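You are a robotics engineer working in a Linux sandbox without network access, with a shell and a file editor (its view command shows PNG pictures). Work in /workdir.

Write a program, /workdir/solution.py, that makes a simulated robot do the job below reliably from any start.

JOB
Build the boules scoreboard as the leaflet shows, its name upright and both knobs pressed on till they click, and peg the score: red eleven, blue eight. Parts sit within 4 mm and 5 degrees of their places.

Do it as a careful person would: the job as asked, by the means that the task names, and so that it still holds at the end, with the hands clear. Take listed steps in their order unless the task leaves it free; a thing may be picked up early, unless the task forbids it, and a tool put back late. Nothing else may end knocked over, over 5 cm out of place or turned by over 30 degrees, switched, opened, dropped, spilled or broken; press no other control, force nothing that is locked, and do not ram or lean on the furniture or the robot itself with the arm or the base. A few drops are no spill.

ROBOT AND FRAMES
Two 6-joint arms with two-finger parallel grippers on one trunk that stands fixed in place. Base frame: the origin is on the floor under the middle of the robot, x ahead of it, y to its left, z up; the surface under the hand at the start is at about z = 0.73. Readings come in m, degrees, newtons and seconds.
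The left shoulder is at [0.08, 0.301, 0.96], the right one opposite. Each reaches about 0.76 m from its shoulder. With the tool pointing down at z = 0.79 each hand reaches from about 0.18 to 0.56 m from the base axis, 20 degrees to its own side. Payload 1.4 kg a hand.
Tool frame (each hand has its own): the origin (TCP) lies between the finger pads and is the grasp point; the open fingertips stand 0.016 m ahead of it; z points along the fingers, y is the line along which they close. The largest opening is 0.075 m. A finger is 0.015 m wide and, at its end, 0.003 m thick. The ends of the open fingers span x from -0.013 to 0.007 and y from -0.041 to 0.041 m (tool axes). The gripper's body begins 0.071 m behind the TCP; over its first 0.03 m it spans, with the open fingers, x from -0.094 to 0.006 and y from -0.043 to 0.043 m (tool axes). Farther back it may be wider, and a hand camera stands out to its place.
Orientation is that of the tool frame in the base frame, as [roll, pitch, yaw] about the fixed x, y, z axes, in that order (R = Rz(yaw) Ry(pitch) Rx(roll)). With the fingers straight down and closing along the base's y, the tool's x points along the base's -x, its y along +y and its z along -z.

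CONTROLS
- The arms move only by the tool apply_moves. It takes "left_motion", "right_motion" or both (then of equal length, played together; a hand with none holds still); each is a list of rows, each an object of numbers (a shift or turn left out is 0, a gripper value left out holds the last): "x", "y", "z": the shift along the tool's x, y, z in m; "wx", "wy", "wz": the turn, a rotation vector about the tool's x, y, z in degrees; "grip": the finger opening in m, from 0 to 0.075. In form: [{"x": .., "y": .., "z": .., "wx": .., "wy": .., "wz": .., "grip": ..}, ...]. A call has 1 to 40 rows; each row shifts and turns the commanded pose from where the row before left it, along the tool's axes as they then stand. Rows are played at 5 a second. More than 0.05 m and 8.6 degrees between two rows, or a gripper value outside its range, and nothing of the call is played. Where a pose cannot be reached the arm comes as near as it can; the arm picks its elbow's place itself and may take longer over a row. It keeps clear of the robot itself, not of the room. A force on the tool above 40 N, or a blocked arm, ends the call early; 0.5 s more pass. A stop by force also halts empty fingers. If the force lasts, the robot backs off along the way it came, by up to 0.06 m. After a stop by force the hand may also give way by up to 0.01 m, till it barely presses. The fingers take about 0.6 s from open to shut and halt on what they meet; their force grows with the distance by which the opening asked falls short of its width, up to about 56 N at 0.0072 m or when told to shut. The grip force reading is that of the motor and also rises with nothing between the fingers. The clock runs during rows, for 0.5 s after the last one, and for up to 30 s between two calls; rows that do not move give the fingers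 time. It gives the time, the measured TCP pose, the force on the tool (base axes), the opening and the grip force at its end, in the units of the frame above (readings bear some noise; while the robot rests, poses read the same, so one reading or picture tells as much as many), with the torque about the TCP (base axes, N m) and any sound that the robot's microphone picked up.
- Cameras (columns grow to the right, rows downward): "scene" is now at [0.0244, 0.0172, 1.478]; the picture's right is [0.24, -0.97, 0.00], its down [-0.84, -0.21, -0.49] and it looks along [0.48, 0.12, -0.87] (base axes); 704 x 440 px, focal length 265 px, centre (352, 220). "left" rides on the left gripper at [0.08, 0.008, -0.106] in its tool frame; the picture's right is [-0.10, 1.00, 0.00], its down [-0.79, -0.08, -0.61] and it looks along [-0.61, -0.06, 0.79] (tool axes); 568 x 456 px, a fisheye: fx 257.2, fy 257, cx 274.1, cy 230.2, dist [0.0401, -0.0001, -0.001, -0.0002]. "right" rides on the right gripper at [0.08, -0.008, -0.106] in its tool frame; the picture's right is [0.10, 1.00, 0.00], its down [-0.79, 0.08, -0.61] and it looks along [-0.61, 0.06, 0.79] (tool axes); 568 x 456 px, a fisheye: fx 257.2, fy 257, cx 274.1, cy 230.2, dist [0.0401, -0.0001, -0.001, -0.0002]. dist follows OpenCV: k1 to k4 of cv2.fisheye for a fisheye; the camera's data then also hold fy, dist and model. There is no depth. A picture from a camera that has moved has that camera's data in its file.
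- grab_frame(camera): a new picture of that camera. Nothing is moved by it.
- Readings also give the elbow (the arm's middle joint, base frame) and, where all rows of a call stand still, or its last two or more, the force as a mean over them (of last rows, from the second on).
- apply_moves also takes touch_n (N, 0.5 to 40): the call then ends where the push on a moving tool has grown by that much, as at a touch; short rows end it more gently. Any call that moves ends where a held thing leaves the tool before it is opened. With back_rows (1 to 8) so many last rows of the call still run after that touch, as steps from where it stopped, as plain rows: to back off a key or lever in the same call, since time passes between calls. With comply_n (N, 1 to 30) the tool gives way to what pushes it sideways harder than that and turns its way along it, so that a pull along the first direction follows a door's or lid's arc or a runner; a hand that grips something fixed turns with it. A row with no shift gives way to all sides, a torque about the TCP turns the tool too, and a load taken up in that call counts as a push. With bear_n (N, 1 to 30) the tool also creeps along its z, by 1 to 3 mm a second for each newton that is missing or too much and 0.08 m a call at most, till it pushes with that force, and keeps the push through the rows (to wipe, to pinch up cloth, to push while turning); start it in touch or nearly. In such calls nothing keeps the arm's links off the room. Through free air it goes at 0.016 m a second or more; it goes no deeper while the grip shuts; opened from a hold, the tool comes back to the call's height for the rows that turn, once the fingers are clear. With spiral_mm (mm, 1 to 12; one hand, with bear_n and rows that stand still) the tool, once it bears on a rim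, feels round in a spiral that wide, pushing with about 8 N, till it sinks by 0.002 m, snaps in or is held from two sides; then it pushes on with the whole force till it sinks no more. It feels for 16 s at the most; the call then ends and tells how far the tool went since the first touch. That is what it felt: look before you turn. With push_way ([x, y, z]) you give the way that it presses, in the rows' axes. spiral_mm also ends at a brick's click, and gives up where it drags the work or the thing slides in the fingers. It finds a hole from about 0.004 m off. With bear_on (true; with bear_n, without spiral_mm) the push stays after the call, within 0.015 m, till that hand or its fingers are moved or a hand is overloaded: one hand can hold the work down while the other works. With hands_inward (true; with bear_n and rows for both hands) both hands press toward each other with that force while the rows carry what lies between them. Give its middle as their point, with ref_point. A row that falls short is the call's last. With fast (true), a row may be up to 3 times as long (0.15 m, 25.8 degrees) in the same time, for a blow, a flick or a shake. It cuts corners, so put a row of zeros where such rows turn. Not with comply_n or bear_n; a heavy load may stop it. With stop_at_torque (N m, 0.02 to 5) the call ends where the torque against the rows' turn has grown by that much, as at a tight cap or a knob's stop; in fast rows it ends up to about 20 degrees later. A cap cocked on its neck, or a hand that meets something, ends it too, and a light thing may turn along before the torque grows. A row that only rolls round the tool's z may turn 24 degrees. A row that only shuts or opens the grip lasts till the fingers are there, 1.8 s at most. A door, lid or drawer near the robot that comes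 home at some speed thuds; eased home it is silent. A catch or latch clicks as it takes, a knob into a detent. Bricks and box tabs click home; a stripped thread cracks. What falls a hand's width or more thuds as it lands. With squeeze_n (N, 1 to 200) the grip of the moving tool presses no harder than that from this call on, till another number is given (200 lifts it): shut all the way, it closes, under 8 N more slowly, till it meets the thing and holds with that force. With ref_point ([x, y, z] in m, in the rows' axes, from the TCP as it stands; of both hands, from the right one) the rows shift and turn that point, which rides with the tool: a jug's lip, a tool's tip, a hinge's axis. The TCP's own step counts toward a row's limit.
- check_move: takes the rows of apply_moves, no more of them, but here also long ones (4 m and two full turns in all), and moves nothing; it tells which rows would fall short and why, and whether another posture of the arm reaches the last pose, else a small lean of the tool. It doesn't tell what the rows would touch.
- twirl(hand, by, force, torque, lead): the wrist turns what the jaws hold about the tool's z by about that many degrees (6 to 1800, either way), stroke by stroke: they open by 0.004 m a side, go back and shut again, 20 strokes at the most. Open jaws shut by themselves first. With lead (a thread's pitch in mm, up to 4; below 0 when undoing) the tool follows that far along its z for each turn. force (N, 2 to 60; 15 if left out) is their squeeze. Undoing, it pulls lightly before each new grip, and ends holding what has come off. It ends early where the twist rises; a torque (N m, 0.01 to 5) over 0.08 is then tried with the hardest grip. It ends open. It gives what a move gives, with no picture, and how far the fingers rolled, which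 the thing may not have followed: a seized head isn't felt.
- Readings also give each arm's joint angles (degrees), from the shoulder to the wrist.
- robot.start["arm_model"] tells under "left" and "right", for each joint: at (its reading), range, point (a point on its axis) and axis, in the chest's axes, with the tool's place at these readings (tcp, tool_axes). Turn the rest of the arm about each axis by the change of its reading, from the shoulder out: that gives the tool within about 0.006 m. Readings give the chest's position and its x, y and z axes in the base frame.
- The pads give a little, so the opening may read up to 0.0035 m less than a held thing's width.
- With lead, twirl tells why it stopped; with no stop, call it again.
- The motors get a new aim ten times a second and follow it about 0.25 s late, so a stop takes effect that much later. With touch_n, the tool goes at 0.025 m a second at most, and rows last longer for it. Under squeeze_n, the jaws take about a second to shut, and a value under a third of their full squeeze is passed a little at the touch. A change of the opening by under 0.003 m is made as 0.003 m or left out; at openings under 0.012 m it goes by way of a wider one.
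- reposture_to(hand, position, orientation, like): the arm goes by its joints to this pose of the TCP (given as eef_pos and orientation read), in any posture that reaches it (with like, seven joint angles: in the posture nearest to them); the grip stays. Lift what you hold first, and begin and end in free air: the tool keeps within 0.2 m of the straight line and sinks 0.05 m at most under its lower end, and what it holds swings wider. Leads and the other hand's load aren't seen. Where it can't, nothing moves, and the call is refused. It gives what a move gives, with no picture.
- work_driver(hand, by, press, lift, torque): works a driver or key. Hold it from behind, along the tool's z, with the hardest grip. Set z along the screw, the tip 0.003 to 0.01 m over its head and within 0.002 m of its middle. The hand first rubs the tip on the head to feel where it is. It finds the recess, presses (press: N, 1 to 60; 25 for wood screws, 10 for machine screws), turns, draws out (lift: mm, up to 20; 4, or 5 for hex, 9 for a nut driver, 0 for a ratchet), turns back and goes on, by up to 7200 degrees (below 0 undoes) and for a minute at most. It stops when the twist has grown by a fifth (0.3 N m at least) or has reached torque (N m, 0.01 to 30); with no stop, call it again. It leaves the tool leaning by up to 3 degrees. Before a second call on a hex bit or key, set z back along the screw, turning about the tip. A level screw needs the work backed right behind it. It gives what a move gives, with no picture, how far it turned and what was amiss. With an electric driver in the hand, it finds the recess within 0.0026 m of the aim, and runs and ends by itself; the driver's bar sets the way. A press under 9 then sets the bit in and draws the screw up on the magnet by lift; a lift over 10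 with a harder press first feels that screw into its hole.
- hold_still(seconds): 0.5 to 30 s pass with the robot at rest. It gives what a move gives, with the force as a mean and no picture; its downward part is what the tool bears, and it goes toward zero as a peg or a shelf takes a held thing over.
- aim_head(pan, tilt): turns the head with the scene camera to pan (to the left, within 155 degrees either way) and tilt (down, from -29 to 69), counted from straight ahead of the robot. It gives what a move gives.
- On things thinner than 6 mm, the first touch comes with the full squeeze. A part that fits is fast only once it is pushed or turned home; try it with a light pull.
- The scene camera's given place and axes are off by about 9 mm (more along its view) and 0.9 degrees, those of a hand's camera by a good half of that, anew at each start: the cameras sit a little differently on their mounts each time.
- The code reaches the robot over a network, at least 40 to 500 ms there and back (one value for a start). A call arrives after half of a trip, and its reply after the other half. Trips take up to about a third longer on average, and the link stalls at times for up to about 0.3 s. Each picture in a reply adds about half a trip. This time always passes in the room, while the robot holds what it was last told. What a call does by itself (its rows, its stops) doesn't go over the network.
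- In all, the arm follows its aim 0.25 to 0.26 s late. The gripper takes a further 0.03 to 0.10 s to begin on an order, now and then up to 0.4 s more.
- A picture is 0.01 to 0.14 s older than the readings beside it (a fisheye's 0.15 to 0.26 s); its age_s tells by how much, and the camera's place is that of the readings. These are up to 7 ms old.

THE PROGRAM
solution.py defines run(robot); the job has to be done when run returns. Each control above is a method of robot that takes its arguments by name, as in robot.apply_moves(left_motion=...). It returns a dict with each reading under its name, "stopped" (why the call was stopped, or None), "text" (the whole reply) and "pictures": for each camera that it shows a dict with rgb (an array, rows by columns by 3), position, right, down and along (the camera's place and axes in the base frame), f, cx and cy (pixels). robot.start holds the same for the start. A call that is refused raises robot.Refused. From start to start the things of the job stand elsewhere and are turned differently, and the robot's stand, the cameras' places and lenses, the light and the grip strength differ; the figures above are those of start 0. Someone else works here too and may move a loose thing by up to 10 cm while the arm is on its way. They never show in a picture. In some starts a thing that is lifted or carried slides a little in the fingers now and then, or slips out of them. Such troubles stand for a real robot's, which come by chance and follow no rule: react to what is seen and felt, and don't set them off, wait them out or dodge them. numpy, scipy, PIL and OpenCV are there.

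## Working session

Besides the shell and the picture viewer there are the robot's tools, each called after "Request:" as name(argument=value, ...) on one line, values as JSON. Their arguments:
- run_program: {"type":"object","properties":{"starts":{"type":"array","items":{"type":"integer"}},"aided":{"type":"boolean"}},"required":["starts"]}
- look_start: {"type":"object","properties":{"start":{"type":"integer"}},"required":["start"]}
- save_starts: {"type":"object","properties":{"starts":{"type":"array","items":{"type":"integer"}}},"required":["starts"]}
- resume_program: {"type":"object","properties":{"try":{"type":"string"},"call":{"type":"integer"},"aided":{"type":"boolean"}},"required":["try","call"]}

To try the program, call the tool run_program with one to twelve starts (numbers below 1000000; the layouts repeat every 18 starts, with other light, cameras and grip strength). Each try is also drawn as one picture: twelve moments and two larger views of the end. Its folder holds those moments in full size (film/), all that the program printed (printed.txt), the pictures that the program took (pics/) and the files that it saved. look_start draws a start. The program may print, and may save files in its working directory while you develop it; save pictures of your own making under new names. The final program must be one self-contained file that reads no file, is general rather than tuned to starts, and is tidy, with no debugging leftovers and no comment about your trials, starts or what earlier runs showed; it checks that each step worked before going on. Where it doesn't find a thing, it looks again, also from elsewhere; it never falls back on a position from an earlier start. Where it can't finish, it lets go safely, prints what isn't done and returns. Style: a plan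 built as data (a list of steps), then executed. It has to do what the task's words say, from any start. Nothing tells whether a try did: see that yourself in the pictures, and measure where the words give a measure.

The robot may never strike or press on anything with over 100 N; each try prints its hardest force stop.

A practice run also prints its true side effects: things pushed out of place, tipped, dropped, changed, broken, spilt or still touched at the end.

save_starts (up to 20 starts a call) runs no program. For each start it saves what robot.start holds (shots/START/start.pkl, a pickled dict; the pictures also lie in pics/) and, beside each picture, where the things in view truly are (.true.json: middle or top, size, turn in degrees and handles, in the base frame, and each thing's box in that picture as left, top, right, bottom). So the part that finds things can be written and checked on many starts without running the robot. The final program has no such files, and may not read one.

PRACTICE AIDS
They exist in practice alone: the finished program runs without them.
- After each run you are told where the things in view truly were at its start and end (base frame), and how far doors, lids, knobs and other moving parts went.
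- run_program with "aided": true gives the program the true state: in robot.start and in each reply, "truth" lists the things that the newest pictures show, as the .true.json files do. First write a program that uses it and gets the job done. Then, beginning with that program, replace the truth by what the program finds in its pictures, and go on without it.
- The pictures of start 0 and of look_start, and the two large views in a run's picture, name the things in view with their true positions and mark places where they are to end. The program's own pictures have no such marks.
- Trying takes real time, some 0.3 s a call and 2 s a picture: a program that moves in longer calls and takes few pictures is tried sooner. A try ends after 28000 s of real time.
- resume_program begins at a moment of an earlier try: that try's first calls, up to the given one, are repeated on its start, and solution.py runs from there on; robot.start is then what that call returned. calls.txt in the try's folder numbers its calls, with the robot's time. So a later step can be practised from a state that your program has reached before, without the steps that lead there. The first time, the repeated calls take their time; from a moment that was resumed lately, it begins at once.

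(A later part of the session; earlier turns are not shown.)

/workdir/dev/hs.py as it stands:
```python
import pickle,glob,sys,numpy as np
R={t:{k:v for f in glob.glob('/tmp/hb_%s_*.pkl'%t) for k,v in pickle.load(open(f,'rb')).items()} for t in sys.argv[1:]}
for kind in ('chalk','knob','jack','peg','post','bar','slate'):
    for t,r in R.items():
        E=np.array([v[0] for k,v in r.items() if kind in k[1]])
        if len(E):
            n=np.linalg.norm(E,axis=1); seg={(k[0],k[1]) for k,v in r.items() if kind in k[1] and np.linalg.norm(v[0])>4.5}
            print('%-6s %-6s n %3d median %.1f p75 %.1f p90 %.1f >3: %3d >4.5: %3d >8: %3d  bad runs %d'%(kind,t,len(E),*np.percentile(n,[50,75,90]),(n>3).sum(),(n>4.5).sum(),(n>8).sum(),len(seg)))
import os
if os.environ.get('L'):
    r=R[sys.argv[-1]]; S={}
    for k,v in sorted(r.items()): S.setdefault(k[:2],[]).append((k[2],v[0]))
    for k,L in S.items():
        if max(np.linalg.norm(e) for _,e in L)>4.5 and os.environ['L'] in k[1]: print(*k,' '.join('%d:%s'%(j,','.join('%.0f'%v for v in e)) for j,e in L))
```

```bash
cd /workdir; ls; wc -l src/*; cat /tmp/hb3.txt | tail -40; cat /tmp/ed.py; cat dev/build.sh; cat /tmp/v_a.py
```

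```text
dev
pics
runs
shots
solution.py
src
start0
   222 src/a_geometry.py
   294 src/b_shapes.py
   121 src/c_picture.py
   264 src/d_world.py
   390 src/e_arms.py
   237 src/f_paths.py
   273 src/g_grips.py
   527 src/h_job.py
    65 src/i_plan.py
  2393 total
def sub(f,a,b,n=1):
    f='/workdir/src/'+[g for g in __import__('os').listdir('/workdir/src') if g.startswith(f+'_')][0]
    s=open(f).read(); assert s.count(a)>=1,(f,a); assert n!=1 or s.count(a)==1,('many',a); open(f,'w').write(s.replace(a,b))
def cut(f,a,z,b):
    """replaces from a up to (not including) z"""
    f='/workdir/src/'+[g for g in __import__('os').listdir('/workdir/src') if g.startswith(f+'_')][0]
    s=open(f).read(); assert s.count(a)==1,(f,a,s.count(a)); i=s.index(a); j=s.index(z,i+1) if z else len(s); open(f,'w').write(s[:i]+b+s[j:])
#!/bin/bash
cd /workdir
if [ -n "$1" ]; then cat src/[a-z]_*.py dev/trace.py dev/$1.py > solution.py; else cat src/[a-z]_*.py > solution.py; fi
python -c "import solution" && rm -rf __pycache__
LEAST=float(os.environ.get('LEAST',0.72)); UP=float(os.environ.get('UP',0.003)); OTHER=float(os.environ.get('OTHER',FAIR))
def _fl(self, body, views):
    doubts = {view: view.doubt(body) for view in views}
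    least = LEAST if body.name=='chalk' else OTHER
    def story(order, leeway):
        pose, surprise = body.pose, 0.0
        for view in order:
            fit = view.match(body, pose, leeway + doubts[view])
            if fit and fit.length >= 20 and fit.quality > least:
                pose, surprise = pose @ twist(fit.shift), surprise + fit.surprise
                leeway = np.linalg.solve(np.eye(6) + leeway @ fit.H, leeway)
        fits = filter(None, (view.match(body, pose, 0.2 * doubts[view]) for view in views))
        return sum(fit.merit for fit in fits) - 0.1 * surprise, pose, leeway
    fits = filter(None, (view.fit(body) for view in views))
    if any(fit.length > 40 and (fit.quality < 0.6 or fit.surprise > 12) for fit in fits):
        slides = [story(order, in_pads(inv(body.rel), 4 * scale, 7 * scale))
                  for scale in (1, 2.5) for order in itertools.permutations(views)]
        slides = [s for s in slides if (s[1] @ inv(body.rel) - body.parent.pose)[2, 3] < UP]
        merit, pose, leeway = max(slides, key=lambda slide: slide[0], default=(-99,0,0))
        if merit > story(views, np.zeros((6, 6)))[0] + 1.6:
            body.rel = inv(body.parent.pose) @ pose
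            body.loosen(leeway)
    for view in views:
        fit=view.fit(body)
        if fit and fit.quality>least: self._learn(view, body, fit)
World._follow_load=_fl
if os.environ.get('STILL'):
    def loosen_load(job,arm):
        b=arm.load
        if not (job.table and misfit(job.things,b)[0] < SEATS[b.name].depth+0.002 and misfit(job.things,b)[1]<0.01): b.loosen(in_pads(inv(b.rel),1.5,1.5))
```

```bash
cd /workdir; cat src/h_job.py
```

```text
# ---------------------------------------------------------------- the job

# Looks over the table: how far each arm is turned outward, and how far the hands lean.
SURVEY = [((35, 5), 28), ((-5, -30), 28), ((-35, 10), 0), ((10, -35), 0), ((70, 35), 25), ((35, -5), 5)]
CLEARLY = 2.0            # the merit of a thing that is seen beyond doubt


def seat_pose(things, name):
    """Where a part belongs, going by the parts that it goes into."""
    seat = SEATS[name]
    poses = [things[base].pose @ inv(SEATS[base].pose) @ seat.pose for base in seat.bases]
    if len(poses) == 1:
        return poses[0]
    left, right = (apply(pose, tip + seat.depth * Z) for pose, tip in zip(poses, seat.tips))
    x, z = unit(right - left), unit(sum(poses)[:3, 2])
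    return frame([x, np.cross(z, x), z], (left + right) / 2 - seat.depth * z)


def nearest_twin(kind, pose, other):
    """Of the turns that leave a thing the same, the one that takes its pose nearest to another."""
    return kind.twins[np.argmin(apart(pose @ kind.twins, other)[1])]


def misfit(things, body):
    """How far a part is out of its seat, and how far off its line."""
    seat, home = SEATS[body.name], seat_pose(things, body.name)
    tip, way = np.mean(seat.tips, 0), np.array(seat.way)
    offset = apply(inv(home) @ body.pose @ inv(nearest_twin(body.kind, home, body.pose)), tip) - tip
    return -offset @ way, norm(np.cross(offset, way))


def engaged(things, body):
    """Whether a part is at least a little way into its seat."""
    if body.name == "foot":
        return False
    out, aside = misfit(things, body)
    return -0.02 < out < SEATS[body.name].depth - 0.001 and aside < 0.008


class Fitting:
    """A held part on the way into its seat, where it is to be let go so far short."""

    def __init__(self, things, arm, twin, short):
        self.things, self.arm, self.twin, self.short = things, arm, twin, short
        self.body, self.seat = arm.load, SEATS[arm.load.name]
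        if engaged(things, self.body):
            self.twin = nearest_twin(self.body.kind, self.home, self.body.pose)

    @property
    def home(self):
        return seat_pose(self.things, self.body.name)

    @property
    def way(self):
        return self.home[:3, :3] @ self.seat.way

    @property
    def tip(self):
        """In the tool's frame."""
        return apply(self.body.rel @ inv(self.twin), np.mean(self.seat.tips, 0))

    @property
    def out(self):
        """How far the part has still to go."""
        return (apply(self.aim(0.0), self.tip) - apply(self.arm.tool.pose, self.tip)) @ self.way

    def aim(self, out):
        """The tool's pose with the part in line with its seat and so far out of it."""
        return move(-out * self.way) @ self.home @ self.twin @ inv(self.body.rel)


class Job(Mover):
    """What the plan's steps do, and how they are checked."""

    def __init__(self, world):
        super().__init__(world)
        self.things, self.table = world.things, None
        self.placed, self.doubted = set(), set()
        self.surveyed = self.inspected = False

    # ------------------------------------------------------------ checks

    def is_surveyed(self):
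        return self.surveyed

    def has_site(self):
        return self.table is not None

    def knows_all(self):
        return all(body.known for body in self.things.values())

    def has_room(self):
        return self.has_site() and (any(arm.load for arm in self.world.arms) or not self.obstacles())

    def is_placed(self, name):
        if name != "foot" or not self.has_site():
            return name in self.placed
        distance, degrees = apart(self.things[name].pose, self.table.site)
        return self.things[name].parent is None and distance < 0.02 and degrees < 8

    def is_inspected(self):
        return self.inspected

    def obstacles(self):
        """Loose parts on the board's site, but for the one whose turn it is."""
        turns = [name for name in SEATS if not self.is_placed(name)]
        return [body for body in self.table.loose() if [body.name] != turns[:1] and self.table.in_the_way(body, self.table.site)]

    # ------------------------------------------------------------ finding things

    def look(self, *cameras, target=None):
        """New pictures; loose things that aren't where they were are sought in them, the target most readily."""
        world, views = self.world, self.world.look(*cameras)
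        for body in world.known():
            if body.parent is None and sum(map(world.merit, world.family(body))) < (0 if target and target.rides_on(body) else -1.2):
                world.search(body, views, (*body.centre[:2], 0.16))
        if any(body.seated for body in world.known()):
            self.table.site = self.things["foot"].pose
        return views

    def survey(self):
        """Looks over the table with the arms out of the way, then from the hands; what no hand saw clearly counts as not found."""
        world, sure = self.world, set()
        loose = [body for name, body in self.things.items() if name not in IN_HOLDER]
        for arm in world.arms:
            self.travel(arm, arm.polar(-arm.chain.side * heading(arm.tool.pose[:3, 3] - arm.chain.base), 0.2, 0.99, 10))
            self.park(arm)
        views = self.look("scene")
        for body in loose:
            world.search(body, views)
        for k, (outwards, lean) in enumerate(SURVEY):
            for arm, outward in sorted(zip(world.arms, outwards), key=lambda pair: -pair[1]):
                self.travel(arm, arm.polar(outward, 0.28, 1.02, lean, 20 * (-1) ** (k + 1)))
            views = self.look(*HANDS)
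            sure = {body for body in loose if body.known and world.merit(body) > (-0.5 if body in sure else CLEARLY)}
            for body in set(loose) - sure:
                self.lose(body, tumbled=False)
            sure |= {body for body in loose if body not in sure and world.search(body, views) and world.merit(body) > CLEARLY}
            if k >= 2 and len(sure) == len(loose):
                break
        for body in set(loose) - sure:
            self.lose(body, tumbled=False)
        self.surveyed = True

    def choose_site(self):
        self.table = Table(self.world, self.random)
        self.table.choose_site()

    def lose(self, body, tumbled=True):
        body.tumbled |= tumbled
        for member in self.world.family(body):
            if member.known and self.surveyed:
                self.ghosts.append(Ghost(member.shape, member.pose))
            member.known = False
            self.placed.discard(member.name)

    def watch(self, place, width):
        """Pictures of a stretch of table round a place, from both free hands and from the head."""
        across = place + self.random.normal(size=3)
        for arm in self.world.arms:
            if not arm.load and not self.observe(arm, place + np.outer((-0.5, 0.5), width * Y), across):
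                self.park(arm)
            across = arm.camera.pose[:3, 3]
        return self.look(*HANDS, "scene")

    def find(self):
        """Looks for a lost thing where it was last, and then farther and farther from there."""
        body = next(body for body in self.things.values() if not body.known)
        last = np.r_[body.centre[:2], TABLE]
        x, y = grid((0.3, 0.52), np.arange(-0.4, 0.7, 0.2))
        places = [body.centre, last] + sorted(np.c_[x, y, np.full(len(x), TABLE)], key=lambda place: norm(place - last))
        for k, place in enumerate(places):
            if self.recognise(body, self.watch(place, 0.24 if k else 0.08)):
                if body.parent or norm(body.centre - place) < 0.03:
                    return
                # What was seen off to one side has to bear a close look.
                self.lose(body, tumbled=False)
                if self.recognise(body, self.watch(body.centre, 0.04)):
                    return
        raise Trouble("can't find the " + body.name)

    def recognise(self, body, views):
        """Whether the pictures show a lost thing in the holder, in its seat or lying loose."""
        world, holder = self.world, self.things["holder"]
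        if body.name in IN_HOLDER:
            pose = holder.pose @ move(np.array(IN_HOLDER[body.name]) * MM)
            if apart(pose, body.pose)[0] < 0.25 and world.spot(body, views, holder, [pose], spread(1.5, 2)):
                return True
        bases = SEATS[body.name].bases if body.name in SEATS else ()
        if bases and all(map(self.is_placed, bases)) and misfit(self.things, body)[1] < 0.04 and self.spot_seated(body, views):
            return True
        return world.search(body, views)

    def spot_seated(self, body, views):
        """Whether the pictures show a part in its seat, however deep."""
        seat, home = SEATS[body.name], seat_pose(self.things, body.name)
        poses = [home @ move(-out * np.array(seat.way)) for out in np.arange(0, min(seat.depth, 0.06), 0.006)]
        return self.world.spot(body, views, self.things[seat.bases[0]], poses, spread((0.6, 0.6, 3), 1))

    # ------------------------------------------------------------ taking and leaving

    def take(self, body, leg):
        """Takes a part up, or only grips it if it is in its seat; where it has been moved, nothing is taken."""
        arm, planned, lifts = leg.arm, body.pose @ leg.twin, not body.seated
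        opening = leg.grip.width + 2 * body.kind.spare
        self.park(self.other(arm))
        self.fingers(arm, opening)
        self.travel(arm, arm.angles(planned @ leg.grip.pose @ shift(z=-STANDOFF)))
        for back, tolerance in ((0.028, 0.004), (0.018, 0.0015)):
            self.look(arm.hand, target=body)
            self.check_place(arm, body)
            pose = body.pose @ nearest_twin(body.kind, body.pose, planned)
            distance, degrees = apart(pose, planned)
            if distance > 0.02 or degrees > 12:
                return
            tool = pose @ leg.grip.pose
            self.settle(arm, tool @ shift(z=-back), tolerance, tool[:3, 2])
        self.doubted.discard(body)
        self.approach(arm, tool, 0.0013)
        if apart(tool, arm.tool.pose)[0] > 0.007:
            self.back_off(arm)
            raise Trouble("something stops the fingers before the " + body.name)
        if self.fingers(arm, 0.0, squeeze_n=body.kind.squeeze)["stopped"]:
            self.fingers(arm, 0.0, squeeze_n=min(body.kind.squeeze, 7))
            self.fingers(arm, 0.0, squeeze_n=body.kind.squeeze)
        if not -0.005 < arm.gap - leg.grip.width < 0.003:
            self.fingers(arm, max(opening, arm.gap + 0.008))
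            self.lose(body)
            self.back_off(arm)
            raise Trouble("missed the " + body.name)
        # The pads centre the thing and square it up.
        held = leg.grip.pose @ twist(untwist(inv(tool) @ arm.tool.pose) * (1, 0, 1, 0, 1, 0))
        body.settle(arm.tool, inv(held), in_pads(held, 1.5, 2) + spread(0.3, 0.8))
        arm.load, arm.burden, arm.grip = body, body.kind.weight, held
        # Held chalk looks much like a strip of the table, so pictures of it only count once it has missed its hole.
        body.trusted = body.name == "chalk"
        if lifts:
            self.approach(arm, shift(z=LIFT) @ arm.tool.pose, 0.007)
        self.look_at_load(arm, arm.hand)

    def check_place(self, arm, body):
        """A part that doesn't show where it is thought to be is sought from elsewhere before the fingers go there."""
        if self.world.merit(body) < 0 and body not in self.doubted:
            self.doubted.add(body)
            holder = self.things["holder"]
            gone = body.parent is holder and sum(map(self.world.merit, self.world.family(holder))) < 0
            self.lose(holder if gone else body, tumbled=False)
            self.back_off(arm)
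            raise Trouble("the " + body.name + " isn't where it was")

    def look_at_load(self, arm, *cameras, moved=True):
        """New pictures of a held part, which may have slid in the fingers if it has been moved."""
        self.check_load(arm)
        if moved and not arm.load.trusted:
            arm.load.loosen(in_pads(inv(arm.load.rel), 1.5, 1.5))
        self.look(*cameras, target=self.things["foot"])
        self.check_load(arm)

    def check_load(self, arm):
        body = arm.load
        if arm.gap < min(grip.width for grip in body.kind.grips) / 3:
            arm.load, arm.burden, body.known = None, 0.0, False
            self.world.lay(body, body.pose, LOOSE)
            self.lose(body)
            raise Trouble("the " + body.name + " slipped out")

    def release(self, arm):
        """Opens the fingers and draws them back."""
        body, arm.load = arm.load, None
        self.fingers(arm, arm.gap + 2 * body.kind.spare)
        self.back_off(arm)

    def put(self, arm, pose):
        """Lays the held thing down on the table in a pose."""
        body = arm.load
        self.park(self.other(arm))
        self.travel(arm, arm.angles(shift(z=LIFT) @ pose @ arm.hold))
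        self.look_at_load(arm, arm.hand)
        self.settle(arm, shift(z=0.018) @ pose @ arm.hold, 0.003, Z)
        self.approach(arm, shift(z=-0.001) @ pose @ arm.hold, 0.0025)
        self.relax(arm)
        body.tumbled &= bool(body.failures)
        if body.name == "slate":
            body.settle(self.things["holder"], inv(self.things["holder"].pose) @ pose, spread(1.5, 1))
        else:
            self.world.lay(body, self.world.at_rest(body), LAID)
        self.release(arm)
        self.look(arm.hand, target=body)

    def set_down(self, arm):
        """Leaves a held part in its seat if it is part way in, the slate in its holder, and others on a free spot."""
        body, holder = arm.load, self.things["holder"]
        if engaged(self.things, body):
            return self.leave(Fitting(self.things, arm, None, 0.0))
        try:
            if body.name == "slate":
                slot = Stop(body.kind, holder.pose @ move(np.array(IN_HOLDER["slate"]) * MM))
                leg = Transfer(self.world.arms, body, set(self.world.known()) - {holder}).anywhere([slot])
            else:
                leg = self.next_leg(body, aside=True)[1]
        except NoGrip:
            # It is lowered to the table as it hangs from the hand.
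            spheres, tool, body.tumbled = self.space(arm).spheres, hand_axes(lean=15), True
            tool = shift(z=0.002 - (apply(tool, spheres[:, :3])[:, 2] - spheres[:, 3]).min()) @ tool
            leg = Transfer(self.world.arms, body, self.world.known()).anywhere(self.table.spots(body, rest=tool @ inv(arm.hold)))
        self.put(arm, leg.stop.poses[leg.choice])

    # ------------------------------------------------------------ putting together

    def insert(self, fitting):
        across, clicks = fitting.arm.camera.pose[:3, 3], self.world.clicks
        for _ in range(3):
            if not engaged(self.things, fitting.body):
                across = self.line_up(fitting, across)
            if (self.enter(fitting) and not self.wedged(fitting)) or not self.withdraw(fitting):
                break
            fitting.body.trusted = False
        else:
            fitting.body.tumbled = True
            raise Trouble("the " + fitting.body.name + " won't go in")
        try:
            if fitting.seat.clicks and fitting.out < 0.006:
                self.press(fitting)
        finally:
            if self.world.clicks > clicks and fitting.seat.clicks:
                self.placed.add(fitting.body.name)
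            self.leave(fitting)
        if not self.verify(fitting.body):
            raise Trouble("the " + fitting.body.name + " isn't home")

    def line_up(self, fitting, across):
        """Holds a part just before its seat, watched by the other hand across a line of sight; where that one looked from."""
        arm, seat, watcher, home = fitting.arm, fitting.seat, self.other(fitting.arm), fitting.home
        if apart(arm.tool.pose, fitting.aim(seat.depth + 0.01))[0] > 0.02:
            self.park(watcher)
            self.travel(arm, arm.angles(fitting.aim(seat.depth + 0.02)))
            across = arm.camera.pose[:3, 3]
        swept = [(shape, move(fitting.way * deeper) @ T) for shape, T in arm.solids() for deeper in (0.02, fitting.out)]
        self.observe(watcher, apply(home, np.array(seat.tips)) - seat.depth * fitting.way, across, swept)
        for first, above, tolerance in ((True, 0.01, 0.003), (False, 0.007, 0.0013)):
            self.look_at_load(arm, *HANDS, moved=first)
            if apart(home, fitting.home)[0] > 0.02:
                raise Trouble("the board has moved")
            self.settle(arm, fitting.aim(seat.depth + above), tolerance, fitting.way, fitting.tip)
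        self.glide(arm, fitting.aim(seat.depth - 0.002), 0.05)
        return watcher.camera.pose[:3, 3]

    def enter(self, fitting):
        """Feels a part into its seat; whether it went in far enough to be let go."""
        arm, seat, stalls, stirs, least = fitting.arm, fitting.seat, 0, 0, fitting.out
        while stalls < 4 and stirs < 15:
            out = fitting.out
            inside = seat.depth - out
            if misfit(self.things, fitting.body)[1] > 0.009:
                return False
            if out < fitting.short + (0.003 if stalls > 1 or fitting.short else 0.002 if stalls else 0.0015):
                if not fitting.short and not seat.clicks:
                    self.bed(fitting)
                return True
            if inside > 0.003 and not stalls:
                self.glide(arm, fitting.aim(max(out - min(2 * inside, 0.02), fitting.short - 0.003)), 0.1)
            else:
                radius, stirs = 0.001 if inside > 0.003 else 0.002 + 0.001 * stalls, stirs + 1
                force = min(seat.touch, seat.swing / arm.swing(fitting.way, fitting.tip)) * (1 + stalls / 2)
                self.stir(arm, fitting.aim(out), fitting.tip, fitting.way, force, radius, seat.sway)
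            stalls, least = 0 if fitting.out < least - 0.001 else stalls + 1, min(least, fitting.out)
            if stirs % 4 == 3:
                self.look_at_load(arm, *HANDS)
                stirs, least = stirs + 1, fitting.out
        return engaged(self.things, fitting.body) and fitting.out < max(*seat.slides, min(seat.depth / 2, 0.015))

    def wedged(self, fitting):
        """Whether the slate runs beside a groove, which shows in the posts being forced apart."""
        if fitting.body.name != "slate":
            return False
        self.look_at_load(fitting.arm, *HANDS, moved=False)
        return angle(*(self.things[name].pose[:3, 2] for name in fitting.seat.bases)) > 2.8

    def bed(self, fitting):
        """Bears on a part till it goes no deeper."""
        for _ in range(4):
            out = fitting.out
            self.stir(fitting.arm, fitting.aim(out), fitting.tip, fitting.way, 1.7 * fitting.seat.touch, 0.0005, fitting.seat.sway)
            if fitting.out > out - 0.001:
                break

    def withdraw(self, fitting):
        """Works a part back out of its seat; whether it came free."""
        arm, seat, stalls = fitting.arm, fitting.seat, 0
        while stalls < 4 and fitting.out < seat.depth + 0.005:
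            out = fitting.out
            back = move(-0.012 * fitting.way) @ (fitting.aim(out) if engaged(self.things, fitting.body) else arm.tool.pose)
            self.glide(arm, back, 0.1)
            if fitting.out < out + 0.004:
                self.stir(arm, fitting.aim(fitting.out), fitting.tip, fitting.way, -seat.touch, 0.001, seat.sway)
            stalls += fitting.out < out + 0.004
        return stalls < 4

    def press(self, fitting):
        """Presses ever harder till it clicks, as long as something holds against it."""
        arm, q, clicks = fitting.arm, fitting.arm.angles(fitting.aim(0.0)), self.world.clicks
        rest = arm.orders([q], rubs=False)[0]
        for force in np.arange(6, min(arm.strength(q) + 3, 36), 2.5):
            if self.world.clicks == clicks and fitting.out > -0.005 - 0.0004 * force:
                self.play(arm, np.linspace(arm.order, rest + arm.strain(q, force * fitting.way, fitting.tip), 4)[1:])

    def leave(self, fitting):
        """Lets go of a part in its seat."""
        body, base = fitting.body, self.things[fitting.seat.bases[0]]
        if not fitting.short:
            self.relax(fitting.arm, 0.5 * fitting.seat.touch * fitting.way)
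        out = fitting.out if fitting.out > fitting.short + 0.004 else 0.0
        depth = 0.4 if body.name in self.placed else 3.0
        body.settle(base, inv(base.pose) @ move(-out * fitting.way) @ fitting.home, spread((0.5, 0.5, depth), 0.8))
        self.release(fitting.arm)

    def evidence(self, body):
        """How clearly the newest pictures showed a part all the way in its seat."""
        out, aside = misfit(self.things, body)
        return self.world.merit(body) if out < 0.003 and aside < 0.004 else -CLEARLY

    def verify(self, body):
        """Looks whether a part is home, from other sides if need be; a knob is home once it has clicked."""
        base, seen, evidence = self.things[SEATS[body.name].bases[0]], False, 0.0
        for arm in (None, *self.world.arms):
            if arm:
                self.observe(arm, np.array([body.centre]), self.other(arm).camera.pose[:3, 3], thing=body)
            views = self.look(*HANDS)
            if SEATS[body.name].clicks:
                return body.name in self.placed
            if self.world.merit(body) > 0 or self.spot_seated(body, views):
                seen, evidence = True, max(evidence + self.evidence(body), 0.0)
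                if evidence > CLEARLY:
                    body.settle(base, inv(base.pose) @ seat_pose(self.things, body.name), spread(0.4, 0.6))
                    self.placed.add(body.name)
                    return True
        self.placed.discard(body.name)
        if not seen:
            self.lose(body)
        return False

    # ------------------------------------------------------------ whole steps

    def next_leg(self, body, aside):
        """The goal of a part's way and its next leg; a part that is only put aside goes where it will be handy."""
        name, site = body.name, self.table.site
        goal = seat_stop(name, site @ SEATS[name].pose if aside or name == "foot" else seat_pose(self.things, name))
        if body.parent is None:
            self.world.lay(body, self.world.at_rest(body), LAID)
        transfer = Transfer(self.world.arms, body, self.world.known())
        if not aside:
            return goal, transfer.plan(goal, lambda: [] if body.seated or engaged(self.things, body) else self.table.spots(body))
        goal.things = self.table.standing(name, site)
        try:
            return goal, transfer.plan(goal, lambda: self.table.spots(body), direct=False)
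        except NoGrip:
            return goal, transfer.anywhere(self.table.spots(body))

    def bring(self, name, aside=False):
        """Takes a part to its place, or only out of the way; one that is still in the hand is taken anew if it can be."""
        body, self.inspected, self.ghosts = self.things[name], False, []
        for arm in self.world.arms:
            if arm.load and not arm.load.name == name == "slate":
                self.set_down(arm)
        if body.seated and not body.failures and self.verify(body):
            return
        for _ in range(10):
            if not body.known:
                raise Trouble("lost the " + name)
            goal, leg = self.next_leg(body, aside)
            try:
                if leg.arm.load is not body:
                    self.take(body, leg)
                elif leg.stop is goal and name != "foot":
                    return self.insert(Fitting(self.things, leg.arm, goal.twins[leg.choice], goal.slides[leg.choice]))
                else:
                    self.put(leg.arm, leg.stop.poses[leg.choice])
                    if aside or leg.stop is goal:
                        return
            except Trouble:
                body.failures.append((leg.arm, leg.grip.pose))
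                raise
        raise Trouble("too many regrasps")

    def place(self, name):
        """Brings a part to its place; where no grip does, the things that lie nearest to it are moved, or it is looked at anew."""
        try:
            self.bring(name)
        except NoGrip:
            body = self.things[name]
            for arm in self.world.arms:
                if arm.load:
                    self.set_down(arm)
            near = [other for other in self.table.loose() if other is not body and self.world.crowded(body, body.pose, 0.05, [other])]
            if near:
                self.bring(near[self.random.integers(len(near))].name, aside=True)
            elif body.tumbled and body.parent is None:
                self.lose(body)
            raise

    def clear_site(self):
        for body in self.random.permutation(self.obstacles()):
            self.bring(body.name, aside=True)

    def inspect(self):
        """Looks at the whole board from its front."""
        points = apply(self.things["foot"].pose, [(-0.08, -0.03, 0.02), (0.08, 0.0, 0.2)])
        for arm in self.world.arms:
            self.park(arm)
        for arm in self.world.arms:
            self.observe(arm, points, apply(self.things["foot"].pose, X))
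        self.look(*HANDS, "scene")
        unsure = [self.things[name] for name in SEATS if name != "foot" and self.evidence(self.things[name]) < CLEARLY]
        self.inspected = all([self.verify(body) for body in unsure])

    def stand_down(self):
        """Lets go of whatever is held, and draws the hands back."""
        for arm, _ in itertools.product(self.world.arms, range(3)):
            try:
                if arm.load:
                    self.check_load(arm)
                    self.set_down(arm)
                self.park(arm)
            except Trouble as trouble:
                print("while letting go:", trouble)
```

```bash
cd /workdir; cat src/g_grips.py src/i_plan.py; pgrep -af python; cd dev; python hs.py base2 us2 o50 2>&1 | tail -30; cat hb.sh
```

```text
# ---------------------------------------------------------------- the board, and grips that lead there

@dataclass
class Seat:
    """A part's place on the board."""
    pose: np.ndarray         # in the foot's frame
    bases: tuple = ()        # the parts that it goes into
    depth: float = 0.0       # how far it goes in
    tips: tuple = ((0, 0, 0),)       # the part's points that go in first
    sway: tuple = (0.8, 0.0)         # degrees of tilt and spin that help it in
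    touch: float = 1.5       # newtons with which it feels for the hole
    way: tuple = (0, 0, -1)  # in the part's frame
    slides: tuple = (0.0,)   # how far short of its place it may be let go
    clicks: bool = False
    swing: float = 0.02      # how far its tip may swing aside when it slips in


def make_seats():
    """In the leaflet's order."""
    posts = {colour + " post": move(mortise(colour) * MM) for colour in SIDE}
    centre = sum(posts.values()) / 2
    seats = {"foot": Seat(np.eye(4), depth=0.02)}
    seats.update({name: Seat(pose, ("foot",), TENON * MM, [-TENON * MM * Z], (0.8, 1.5)) for name, pose in posts.items()})
    seats["slate"] = Seat(centre, tuple(posts), POST_HEIGHT * MM, [-0.041 * X, 0.041 * X], (0.3, 1.2), 1.0,
                          slides=(0, 0.01, 0.02, 0.03, 0.045), swing=0.0015)
    seats["name bar"] = Seat(centre @ shift(z=POST_HEIGHT * MM), tuple(posts), 0.034, [-0.065 * X, 0.065 * X], (0.5, 0.8))
    for number, (name, pose) in zip(("first", "second"), posts.items()):
        seats[number + " knob"] = Seat(pose @ shift(z=(POST_HEIGHT + BAR_HEIGHT) * MM), (name,), 0.010, clicks=True)
    seats["chalk"] = Seat(move(np.r_[CHALK_HOLE, FOOT_TOP - 18] * MM), ("foot",), 0.018, touch=1.0)
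    seats["jack"] = Seat(move(np.r_[RING, 41.5] * MM), ("foot",), 0.004, [-0.0145 * Z], touch=0.8)
    for number, colour, (name, pose) in zip(("first", "second"), SIDE, posts.items()):
        seats[number + " peg"] = Seat(pose @ move(score_hole(SCORE[colour]) * MM) @ LYING, (name,), 0.016, [0.016 * Z],
                                      touch=0.7, way=Z)
    return seats


SEATS = make_seats()
LIFT, REGRASP = 0.03, 5.0


class Stop:
    """Where a part is taken or left: its equally good poses, their ways out, and whether it is pressed there."""

    def __init__(self, kind, pose, out=LIFT * Z, slides=(0.0,), pressed=False):
        slides = np.repeat(slides, len(kind.twins))
        self.twins = np.resize(kind.twins, (len(slides), 4, 4))
        self.poses = move(slides[:, None] * unit(out)) @ pose @ self.twins
        self.outs, self.slides, self.pressed = out - slides[:, None] * unit(out), slides, pressed
        self.things = None       # what stands round it, where that isn't what stands there now


def seat_stop(name, pose, slides=None):
    seat = SEATS[name]
    return Stop(KINDS[PARTS[name]], pose, -pose[:3, :3] @ seat.way * (seat.depth + 0.02), slides or seat.slides, seat.clicks)


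@dataclass
class Leg:
    """One carry of a part: the grip is on the part turned by twin; it ends in one of a stop's poses."""
    arm: Arm
    grip: Grip
    twin: np.ndarray
    stop: Stop
    choice: int


class Transfer:
    """Finds the arm and grip that take a part to its goal, by way of free spots on the table where need be.

    Costs are kept in rows with a column for each arm and grip. Reserve keeps the joints so many more degrees off their limits.
    """

    def __init__(self, arms, body, things, reserve=0.0):
        self.arms, self.body, self.things = arms, body, [thing for thing in things if thing is not body]
        self.holder = next((arm for arm in arms if arm.load is body), None)
        grips = list(body.kind.grips) + ([Grip(self.holder.hold, self.holder.gap, 0.0)] if self.holder else [])
        self.columns, self.grips = list(itertools.product(arms, grips)), np.array([grip.pose for grip in grips])
        self.widths = np.array([grip.width for grip in grips])
        bulky = hand_spheres()
        fits = distances(apply(self.grips, bulky[:, :3]), bulky[:, 3], blocks_of([(body.shape, np.eye(4))])) > 0.003
        self.fixed = np.tile([grip.cost if fit else np.inf for grip, fit in zip(grips, fits)], 2)
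        for failed, pose in body.failures:
            self.fixed += np.concatenate([3 * (arm is failed) * ramp(apart(pose, self.grips)[1], 45, 0) for arm in arms])
        # Limits are eased for a part in the hand, which never sits quite as it was planned.
        self.reserve, self.ease = (-2.0, 0.002) if self.holder else (reserve, 0.0)
        if self.holder:
            self.fixed[[len(grips) - 1, -1]] = np.inf

    def costs(self, stop, exact=True, wanted=None):
        """The cost of each column at a stop, and its best pose; only exact ones heed what is in the way."""
        tools = stop.poses[:, None] @ self.grips
        wanted = np.ones(len(self.columns), bool) if wanted is None else wanted
        table = np.full((len(tools), 2, len(self.grips)), np.inf)
        for (k, some), width in itertools.product(enumerate(wanted.reshape(2, -1)), np.unique(self.widths)):
            rows, columns = np.nonzero((tools[..., 2, 2] < (-0.8 if stop.pressed else 0.35)) & some & (self.widths == width))
            if len(rows):
                table[rows, k, columns] = self._costs(self.arms[k], width, tools[rows, columns], stop.outs[rows], stop, exact)
        table = table.reshape(len(tools), -1) + stop.slides[:, None] / 0.012
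        return table.min(0), table.argmin(0)

    def _costs(self, arm, width, tools, outs, stop, exact):
        """The cost of tool poses at a stop: of the worst place on the part's way out and on the open fingers' way back."""
        opening, things = min(width + 2 * self.body.kind.spare, OPEN), stop.things or self.things
        spaces = Space(arm, [width, opening], things), Space(arm, [opening], things)
        lowest = (tools[:, 2, :3] @ spaces[1].spheres[:, :3].T - spaces[1].spheres[:, 3]).min(-1) + tools[:, 2, 3]
        cost = np.where(lowest > TABLE - 0.0005 - self.ease, 0.0, np.inf)
        for back, out in [(0, 0), (0, 1), (1, 0), (0, 0.2), (0.4, 0), (0, 0.5)][:6 if exact else 2]:
            live, space = np.isfinite(cost), spaces[back > 0]
            q = arm.angles(move(out * outs[live]) @ tools[live] @ shift(z=-back * STANDOFF))
            slack = arm.chain.slack(q) - self.reserve
            here = np.where(slack > 4, 2 * ramp(slack, 22, 4) + np.abs(q[:, 4] - 90) / 60 + np.abs(q[:, 5]) / 200, np.inf)
            k = np.isfinite(here)
            if stop.pressed and not back + out:
                here[k] += 12 * ramp(arm.strength(q[k]), 28, 12)
            if exact and k.any():
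                gaps, freedom = space.gaps(q[k], tips_down=True), space.freedom(q[k]) - 0.001 * self.reserve
                clear = (gaps > 0.001 - self.ease) & (freedom > 0)
                here[k] += np.where(clear, 2 * ramp(gaps, 0.012, 0) + ramp(freedom, 0.015, 0), np.inf)
            cost[live] = np.maximum(cost[live], here)
        return cost

    def source(self):
        """The cost of having the part in each column's grip, and the twin to take."""
        body = self.body
        if self.holder:
            held = [arm is self.holder and grip is self.columns[-1][1] for arm, grip in self.columns]
            return np.where(held, 0, np.inf), np.zeros(len(held), int)
        costs, twins = self.costs(seat_stop(body.name, body.pose, [0.0]) if body.seated else Stop(body.kind, body.pose))
        return costs + self.fixed, twins

    def outlook(self, rough):
        """About the cost of having the part in each column's grip, after regrasps at spots with these rough costs."""
        held = self.source()[0]
        for _ in range(2 if len(rough) else 0):
            held = np.minimum(held, (rough + (rough + held).min(1, keepdims=True)).min(0) + self.fixed + REGRASP)
        return held

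    def plan(self, goal, spots, direct=True):
        """The next leg of the way; spots gives the free spots when they are needed."""
        (start, twins), stops, tables = self.source(), [goal], [self.costs(goal)]
        column, best = int(np.argmin(start + tables[0][0])), 0
        if not direct or (start + tables[0][0])[column] > REGRASP + 4:
            stops += spots()
            tables += [self.costs(stop, exact=False) for stop in stops[1:]]
            column, best = self._detour(start, stops, tables, direct)
        return Leg(*self.columns[column], self.body.kind.twins[twins[column]], stops[best], tables[best][1][column])

    def anywhere(self, spots):
        """The easiest leg to one of some spots."""
        start, twins = self.source()
        rough = [(start + self.costs(stop, False, np.isfinite(start))[0]).min() for stop in spots]
        for k in np.argsort(rough)[:60]:
            end, choices = self.costs(spots[k], True, np.isfinite(start))
            column = int(np.argmin(start + end))
            if np.isfinite((start + end)[column]):
                return Leg(*self.columns[column], self.body.kind.twins[twins[column]], spots[k], choices[column])
        raise NoGrip("no grip moves the " + self.body.name)

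    def _detour(self, start, stops, tables, direct):
        """The first column and stop of the cheapest way with up to three regrasps; stops get exact when they are chosen."""
        exact = {0}
        while True:
            C = np.array([table[0] for table in tables])
            levels = [np.r_[0, np.full(len(C) - 1, np.inf)]]
            for _ in range(3):
                onward = (C + levels[-1][:, None]).min(0)
                levels.append(np.r_[0, (C[1:] + onward + self.fixed).min(1) + REGRASP])
            entry, chain = start, []
            for level in levels[::-1]:
                totals = C + level[:, None] + entry
                totals[0] += 0 if direct or chain else np.inf
                stop, column = np.unravel_index(np.argmin(totals), totals.shape)
                if np.isinf(totals[stop, column]):
                    raise NoGrip("no grip takes the " + self.body.name + " to its place")
                chain.append((int(column), int(stop)))
                entry = C[stop] + self.fixed
                if stop == 0:
                    break
            rough = {stop for _, stop in chain} - exact
            if not rough:
                return chain[0]
            for stop in rough:
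                tables[stop] = self.costs(stops[stop])
            exact |= rough


WORK_ROOM = Shape().box((-150, -95, 0), (150, 110, 220))
BOARD_ROOM = Shape().box((-125, -67, 0), (125, 67, 75)).box((-110, -5, 0), (110, 50, 260))


class Table:
    """The stretch of table that the things stand on, with a hand's width more at its ends, and the board's site on it."""

    def __init__(self, world, random):
        self.world, self.random, self.site = world, random, None
        points = np.vstack([apply(thing.pose, corners(*block))[:, :2] for thing in world.known() for block in thing.shape.blocks])
        inner, along = 0.8 * points + 0.1 * (points.min(0) + points.max(0)), 0.16 * world.things["leaflet"].pose[:2, 0]
        self.bounds = ConvexHull(np.vstack([points, inner + along, inner - along])).equations

    def carries(self, body, poses):
        points = apply(poses, corners(*body.shape.blocks[0]))[..., :2]
        return (points @ self.bounds[:, :2].T + self.bounds[:, 2]).max((-1, -2)) < 0.02

    def fixtures(self):
        return [thing for thing in self.world.known() if not thing.kind.grips or thing.parent is self.world.things["holder"]]

    def loose(self):
        """The parts that lie on the table, but for the foot."""
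        return [body for body in self.world.known() if body.kind.grips and body.parent is None and body.name != "foot"]

    def standing(self, name, site):
        """What will stand round a part when its turn has come."""
        before = list(SEATS)[:list(SEATS).index(name)]
        return ([thing for thing in self.fixtures() if thing.name not in before + [name]]
                + [Ghost(KINDS[PARTS[other]].shape, site @ SEATS[other].pose) for other in before])

    def in_the_way(self, body, sites):
        """Whether a loose thing lies where the board is to be built; those that go in first may lie closer."""
        spheres = body.shape.spheres()
        centres = apply(inv(sites) @ body.pose, spheres[:, :3])
        shape, margin = (KINDS["foot"].shape, 0.025) if "post" in body.name else (WORK_ROOM, 0.0)
        return distances(centres, spheres[:, 3], blocks_of([(shape, np.eye(4))])) < margin

    def spots(self, body, count=240, rest=None):
        """Free places to lay a part down in; the slate can't be taken up from the table, and a fallen knob may stay on its side."""
        if body.name == "slate" and rest is None:
            return []
        rests = body.kind.rests[:1 + (body.tumbled and body.kind is KINDS["knob"])] if rest is None else [rest]
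        x, y, yaw = self.random.uniform((0.1, -0.5, 0), (0.65, 0.7, 360), (30000, 3)).T
        poses = shift(x, y, TABLE) @ turn(Z, yaw) @ np.resize(rests, (len(x), 4, 4))
        poses = poses[self.carries(body, poses)]
        others = [thing for thing in self.world.known() if thing is not body]
        if self.site is not None and body.name != "foot":
            others = others + [Ghost(KINDS["foot"].shape if "post" in body.name else WORK_ROOM, self.site)]
        return [Stop(body.kind, pose) for pose in poses[~self.world.crowded(body, poses, 0.03, others)][:count]]

    def choose_site(self):
        """Where all parts go in most easily, and the fewest have to be moved; the foot's own place is the first site."""
        things, fixtures = self.world.things, self.fixtures()
        x, y, yaw = grid(np.arange(0.34, 0.54, 0.02), np.arange(-0.2, 0.55, 0.025), np.arange(-150, 10, 10))
        sites = shift(x, y, TABLE) @ turn(Z, yaw)
        sites = sites[self.carries(things["foot"], sites) & ~self.world.crowded(things["foot"], sites, 0.04, fixtures)]
        sites = np.concatenate([[self.world.at_rest(things["foot"])], sites])
        moving = REGRASP * (sum(self.in_the_way(body, sites) for body in self.loose()) + (np.arange(len(sites)) > 0))
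        transfers = {name: Transfer(self.world.arms, things[name], fixtures, 3.0) for name in SEATS}
        rough = {name: np.array([transfers[name].costs(stop, False)[0] for stop in self.spots(things[name], 60)]) for name in SEATS}
        outlooks = {name: transfers[name].outlook(rough[name]) for name in SEATS}

        def cost(name, site, exact):
            transfer, outlook = transfers[name], outlooks[name]
            transfer.things = self.standing(name, site)
            if exact and not (things[name] in self.loose() and self.in_the_way(things[name], site)):
                outlook = transfer.outlook(rough[name])
            goal = seat_stop(name, site @ SEATS[name].pose)
            return min((transfer.costs(goal, exact, np.isfinite(outlook))[0] + outlook).min(), 60)

        totals, order = moving, ["slate", "red post", "blue post", "foot"]
        for names, keep in ((order[:1], 500), (order[1:], 200), ([name for name in SEATS if name not in order], 200)):
            totals = totals + [sum(cost(name, site, False) for name in names) for site in sites]
            best = np.argsort(totals)[:keep]
            sites, totals, moving = sites[best], totals[best], moving[best]
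        # What a site turns out to cost more than was thought, its neighbours will too.
        exact, least = np.zeros(len(sites), bool), totals[0]
        while not exact[np.argmin(totals)] and (exact.sum() < 12 or totals[exact].min() > least + 45) and exact.sum() < 40:
            k = np.argmin(totals)
            distance, degrees = apart(sites, sites[k])
            more = moving[k] + sum(cost(name, sites[k], True) for name in SEATS) - totals[k]
            totals = totals + min(more, 25) * np.exp(-(distance / 0.04) ** 2 - (degrees / 20) ** 2) * ~exact
            totals[k] += max(more - 25, 0)
            exact[k] = True
        self.site = sites[np.argmin(np.where(exact, totals, np.inf))]


# ---------------------------------------------------------------- the plan

@dataclass(eq=False)
class Step:
    words: str
    action: object           # what the job does,
    check: object            # and how it tells that this is done
    arguments: tuple = ()


def placing(words, name):
    return Step(words, Job.place, Job.is_placed, (name,))


PLAN = [
    Step("look over the table", Job.survey, Job.is_surveyed),
    Step("know where all parts are", Job.find, Job.knows_all),
    Step("choose the board's site", Job.choose_site, Job.has_site),
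    Step("make room for the board", Job.clear_site, Job.has_room),
    placing("lay the foot ready", "foot"),
    placing("stand the red post on the left", "red post"),
    placing("stand the blue post on the right", "blue post"),
    placing("slide the slate between the posts", "slate"),
    placing("put the name bar on, upright", "name bar"),
    placing("press the left knob on till it clicks", "first knob"),
    placing("press the right knob on till it clicks", "second knob"),
    placing("stand the chalk in its hole", "chalk"),
    placing("lay the jack on its ring", "jack"),
    placing(f"peg red {SCORE['red']}", "first peg"),
    placing(f"peg blue {SCORE['blue']}", "second peg"),
    Step("look the board over", Job.inspect, Job.is_inspected),
]
TRIES = 8


def execute(job, plan):
    """Does the first step that isn't done, again and again; the steps that are left when one has had all its tries."""
    tries, farthest = Counter(), 0
    while True:
        left = list(itertools.dropwhile(lambda step: step.check(job, *step.arguments), plan))
        if len(plan) - len(left) > farthest:
            tries, farthest = Counter(), len(plan) - len(left)
        if not left or tries[left[0]] == TRIES:
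            return left
        step = left[0]
        tries[step] += 1
        try:
            for arm in job.world.arms:
                if arm.load:
                    job.look_at_load(arm, arm.hand)
            step.action(job, *step.arguments)
        except Trouble as trouble:
            print(f"{step.words}: {trouble}")


def run(robot):
    job = Job(World(robot))
    try:
        left = execute(job, PLAN)
    finally:
        job.stand_down()
    left = [step.words for step in left if not step.check(job, *step.arguments)]
    print("Not done: " + "; ".join(left) if left else "The board is built and the score is pegged.")
knob   base2  n 121 median 1.3 p75 1.7 p90 2.9 >3:  12 >4.5:   6 >8:   0  bad runs 3
knob   us2    n 121 median 1.3 p75 1.8 p90 3.0 >3:  13 >4.5:   6 >8:   0  bad runs 3
jack   base2  n  61 median 1.2 p75 1.7 p90 4.1 >3:   8 >4.5:   5 >8:   0  bad runs 3
jack   us2    n  61 median 1.2 p75 1.7 p90 4.3 >3:   8 >4.5:   5 >8:   0  bad runs 3
peg    base2  n 108 median 0.8 p75 1.4 p90 3.0 >3:  11 >4.5:   6 >8:   0  bad runs 5
peg    us2    n 108 median 0.8 p75 1.4 p90 3.3 >3:  12 >4.5:   6 >8:   0  bad runs 5
post   base2  n 150 median 1.0 p75 1.4 p90 2.6 >3:  14 >4.5:   6 >8:   3  bad runs 4
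post   us2    n 150 median 1.0 p75 1.4 p90 2.9 >3:  15 >4.5:   4 >8:   3  bad runs 3
bar    base2  n  63 median 1.2 p75 1.4 p90 2.0 >3:   0 >4.5:   0 >8:   0  bad runs 0
bar    us2    n  63 median 1.2 p75 1.4 p90 2.0 >3:   0 >4.5:   0 >8:   0  bad runs 0
slate  base2  n  14 median 1.9 p75 2.4 p90 4.6 >3:   3 >4.5:   3 >8:   0  bad runs 3
#!/bin/bash
cd /workdir/dev; rm -f /tmp/hb_$1_*.pkl
python hb.py $1 $2 0/2 & python hb.py $1 $2 1/2; wait
```

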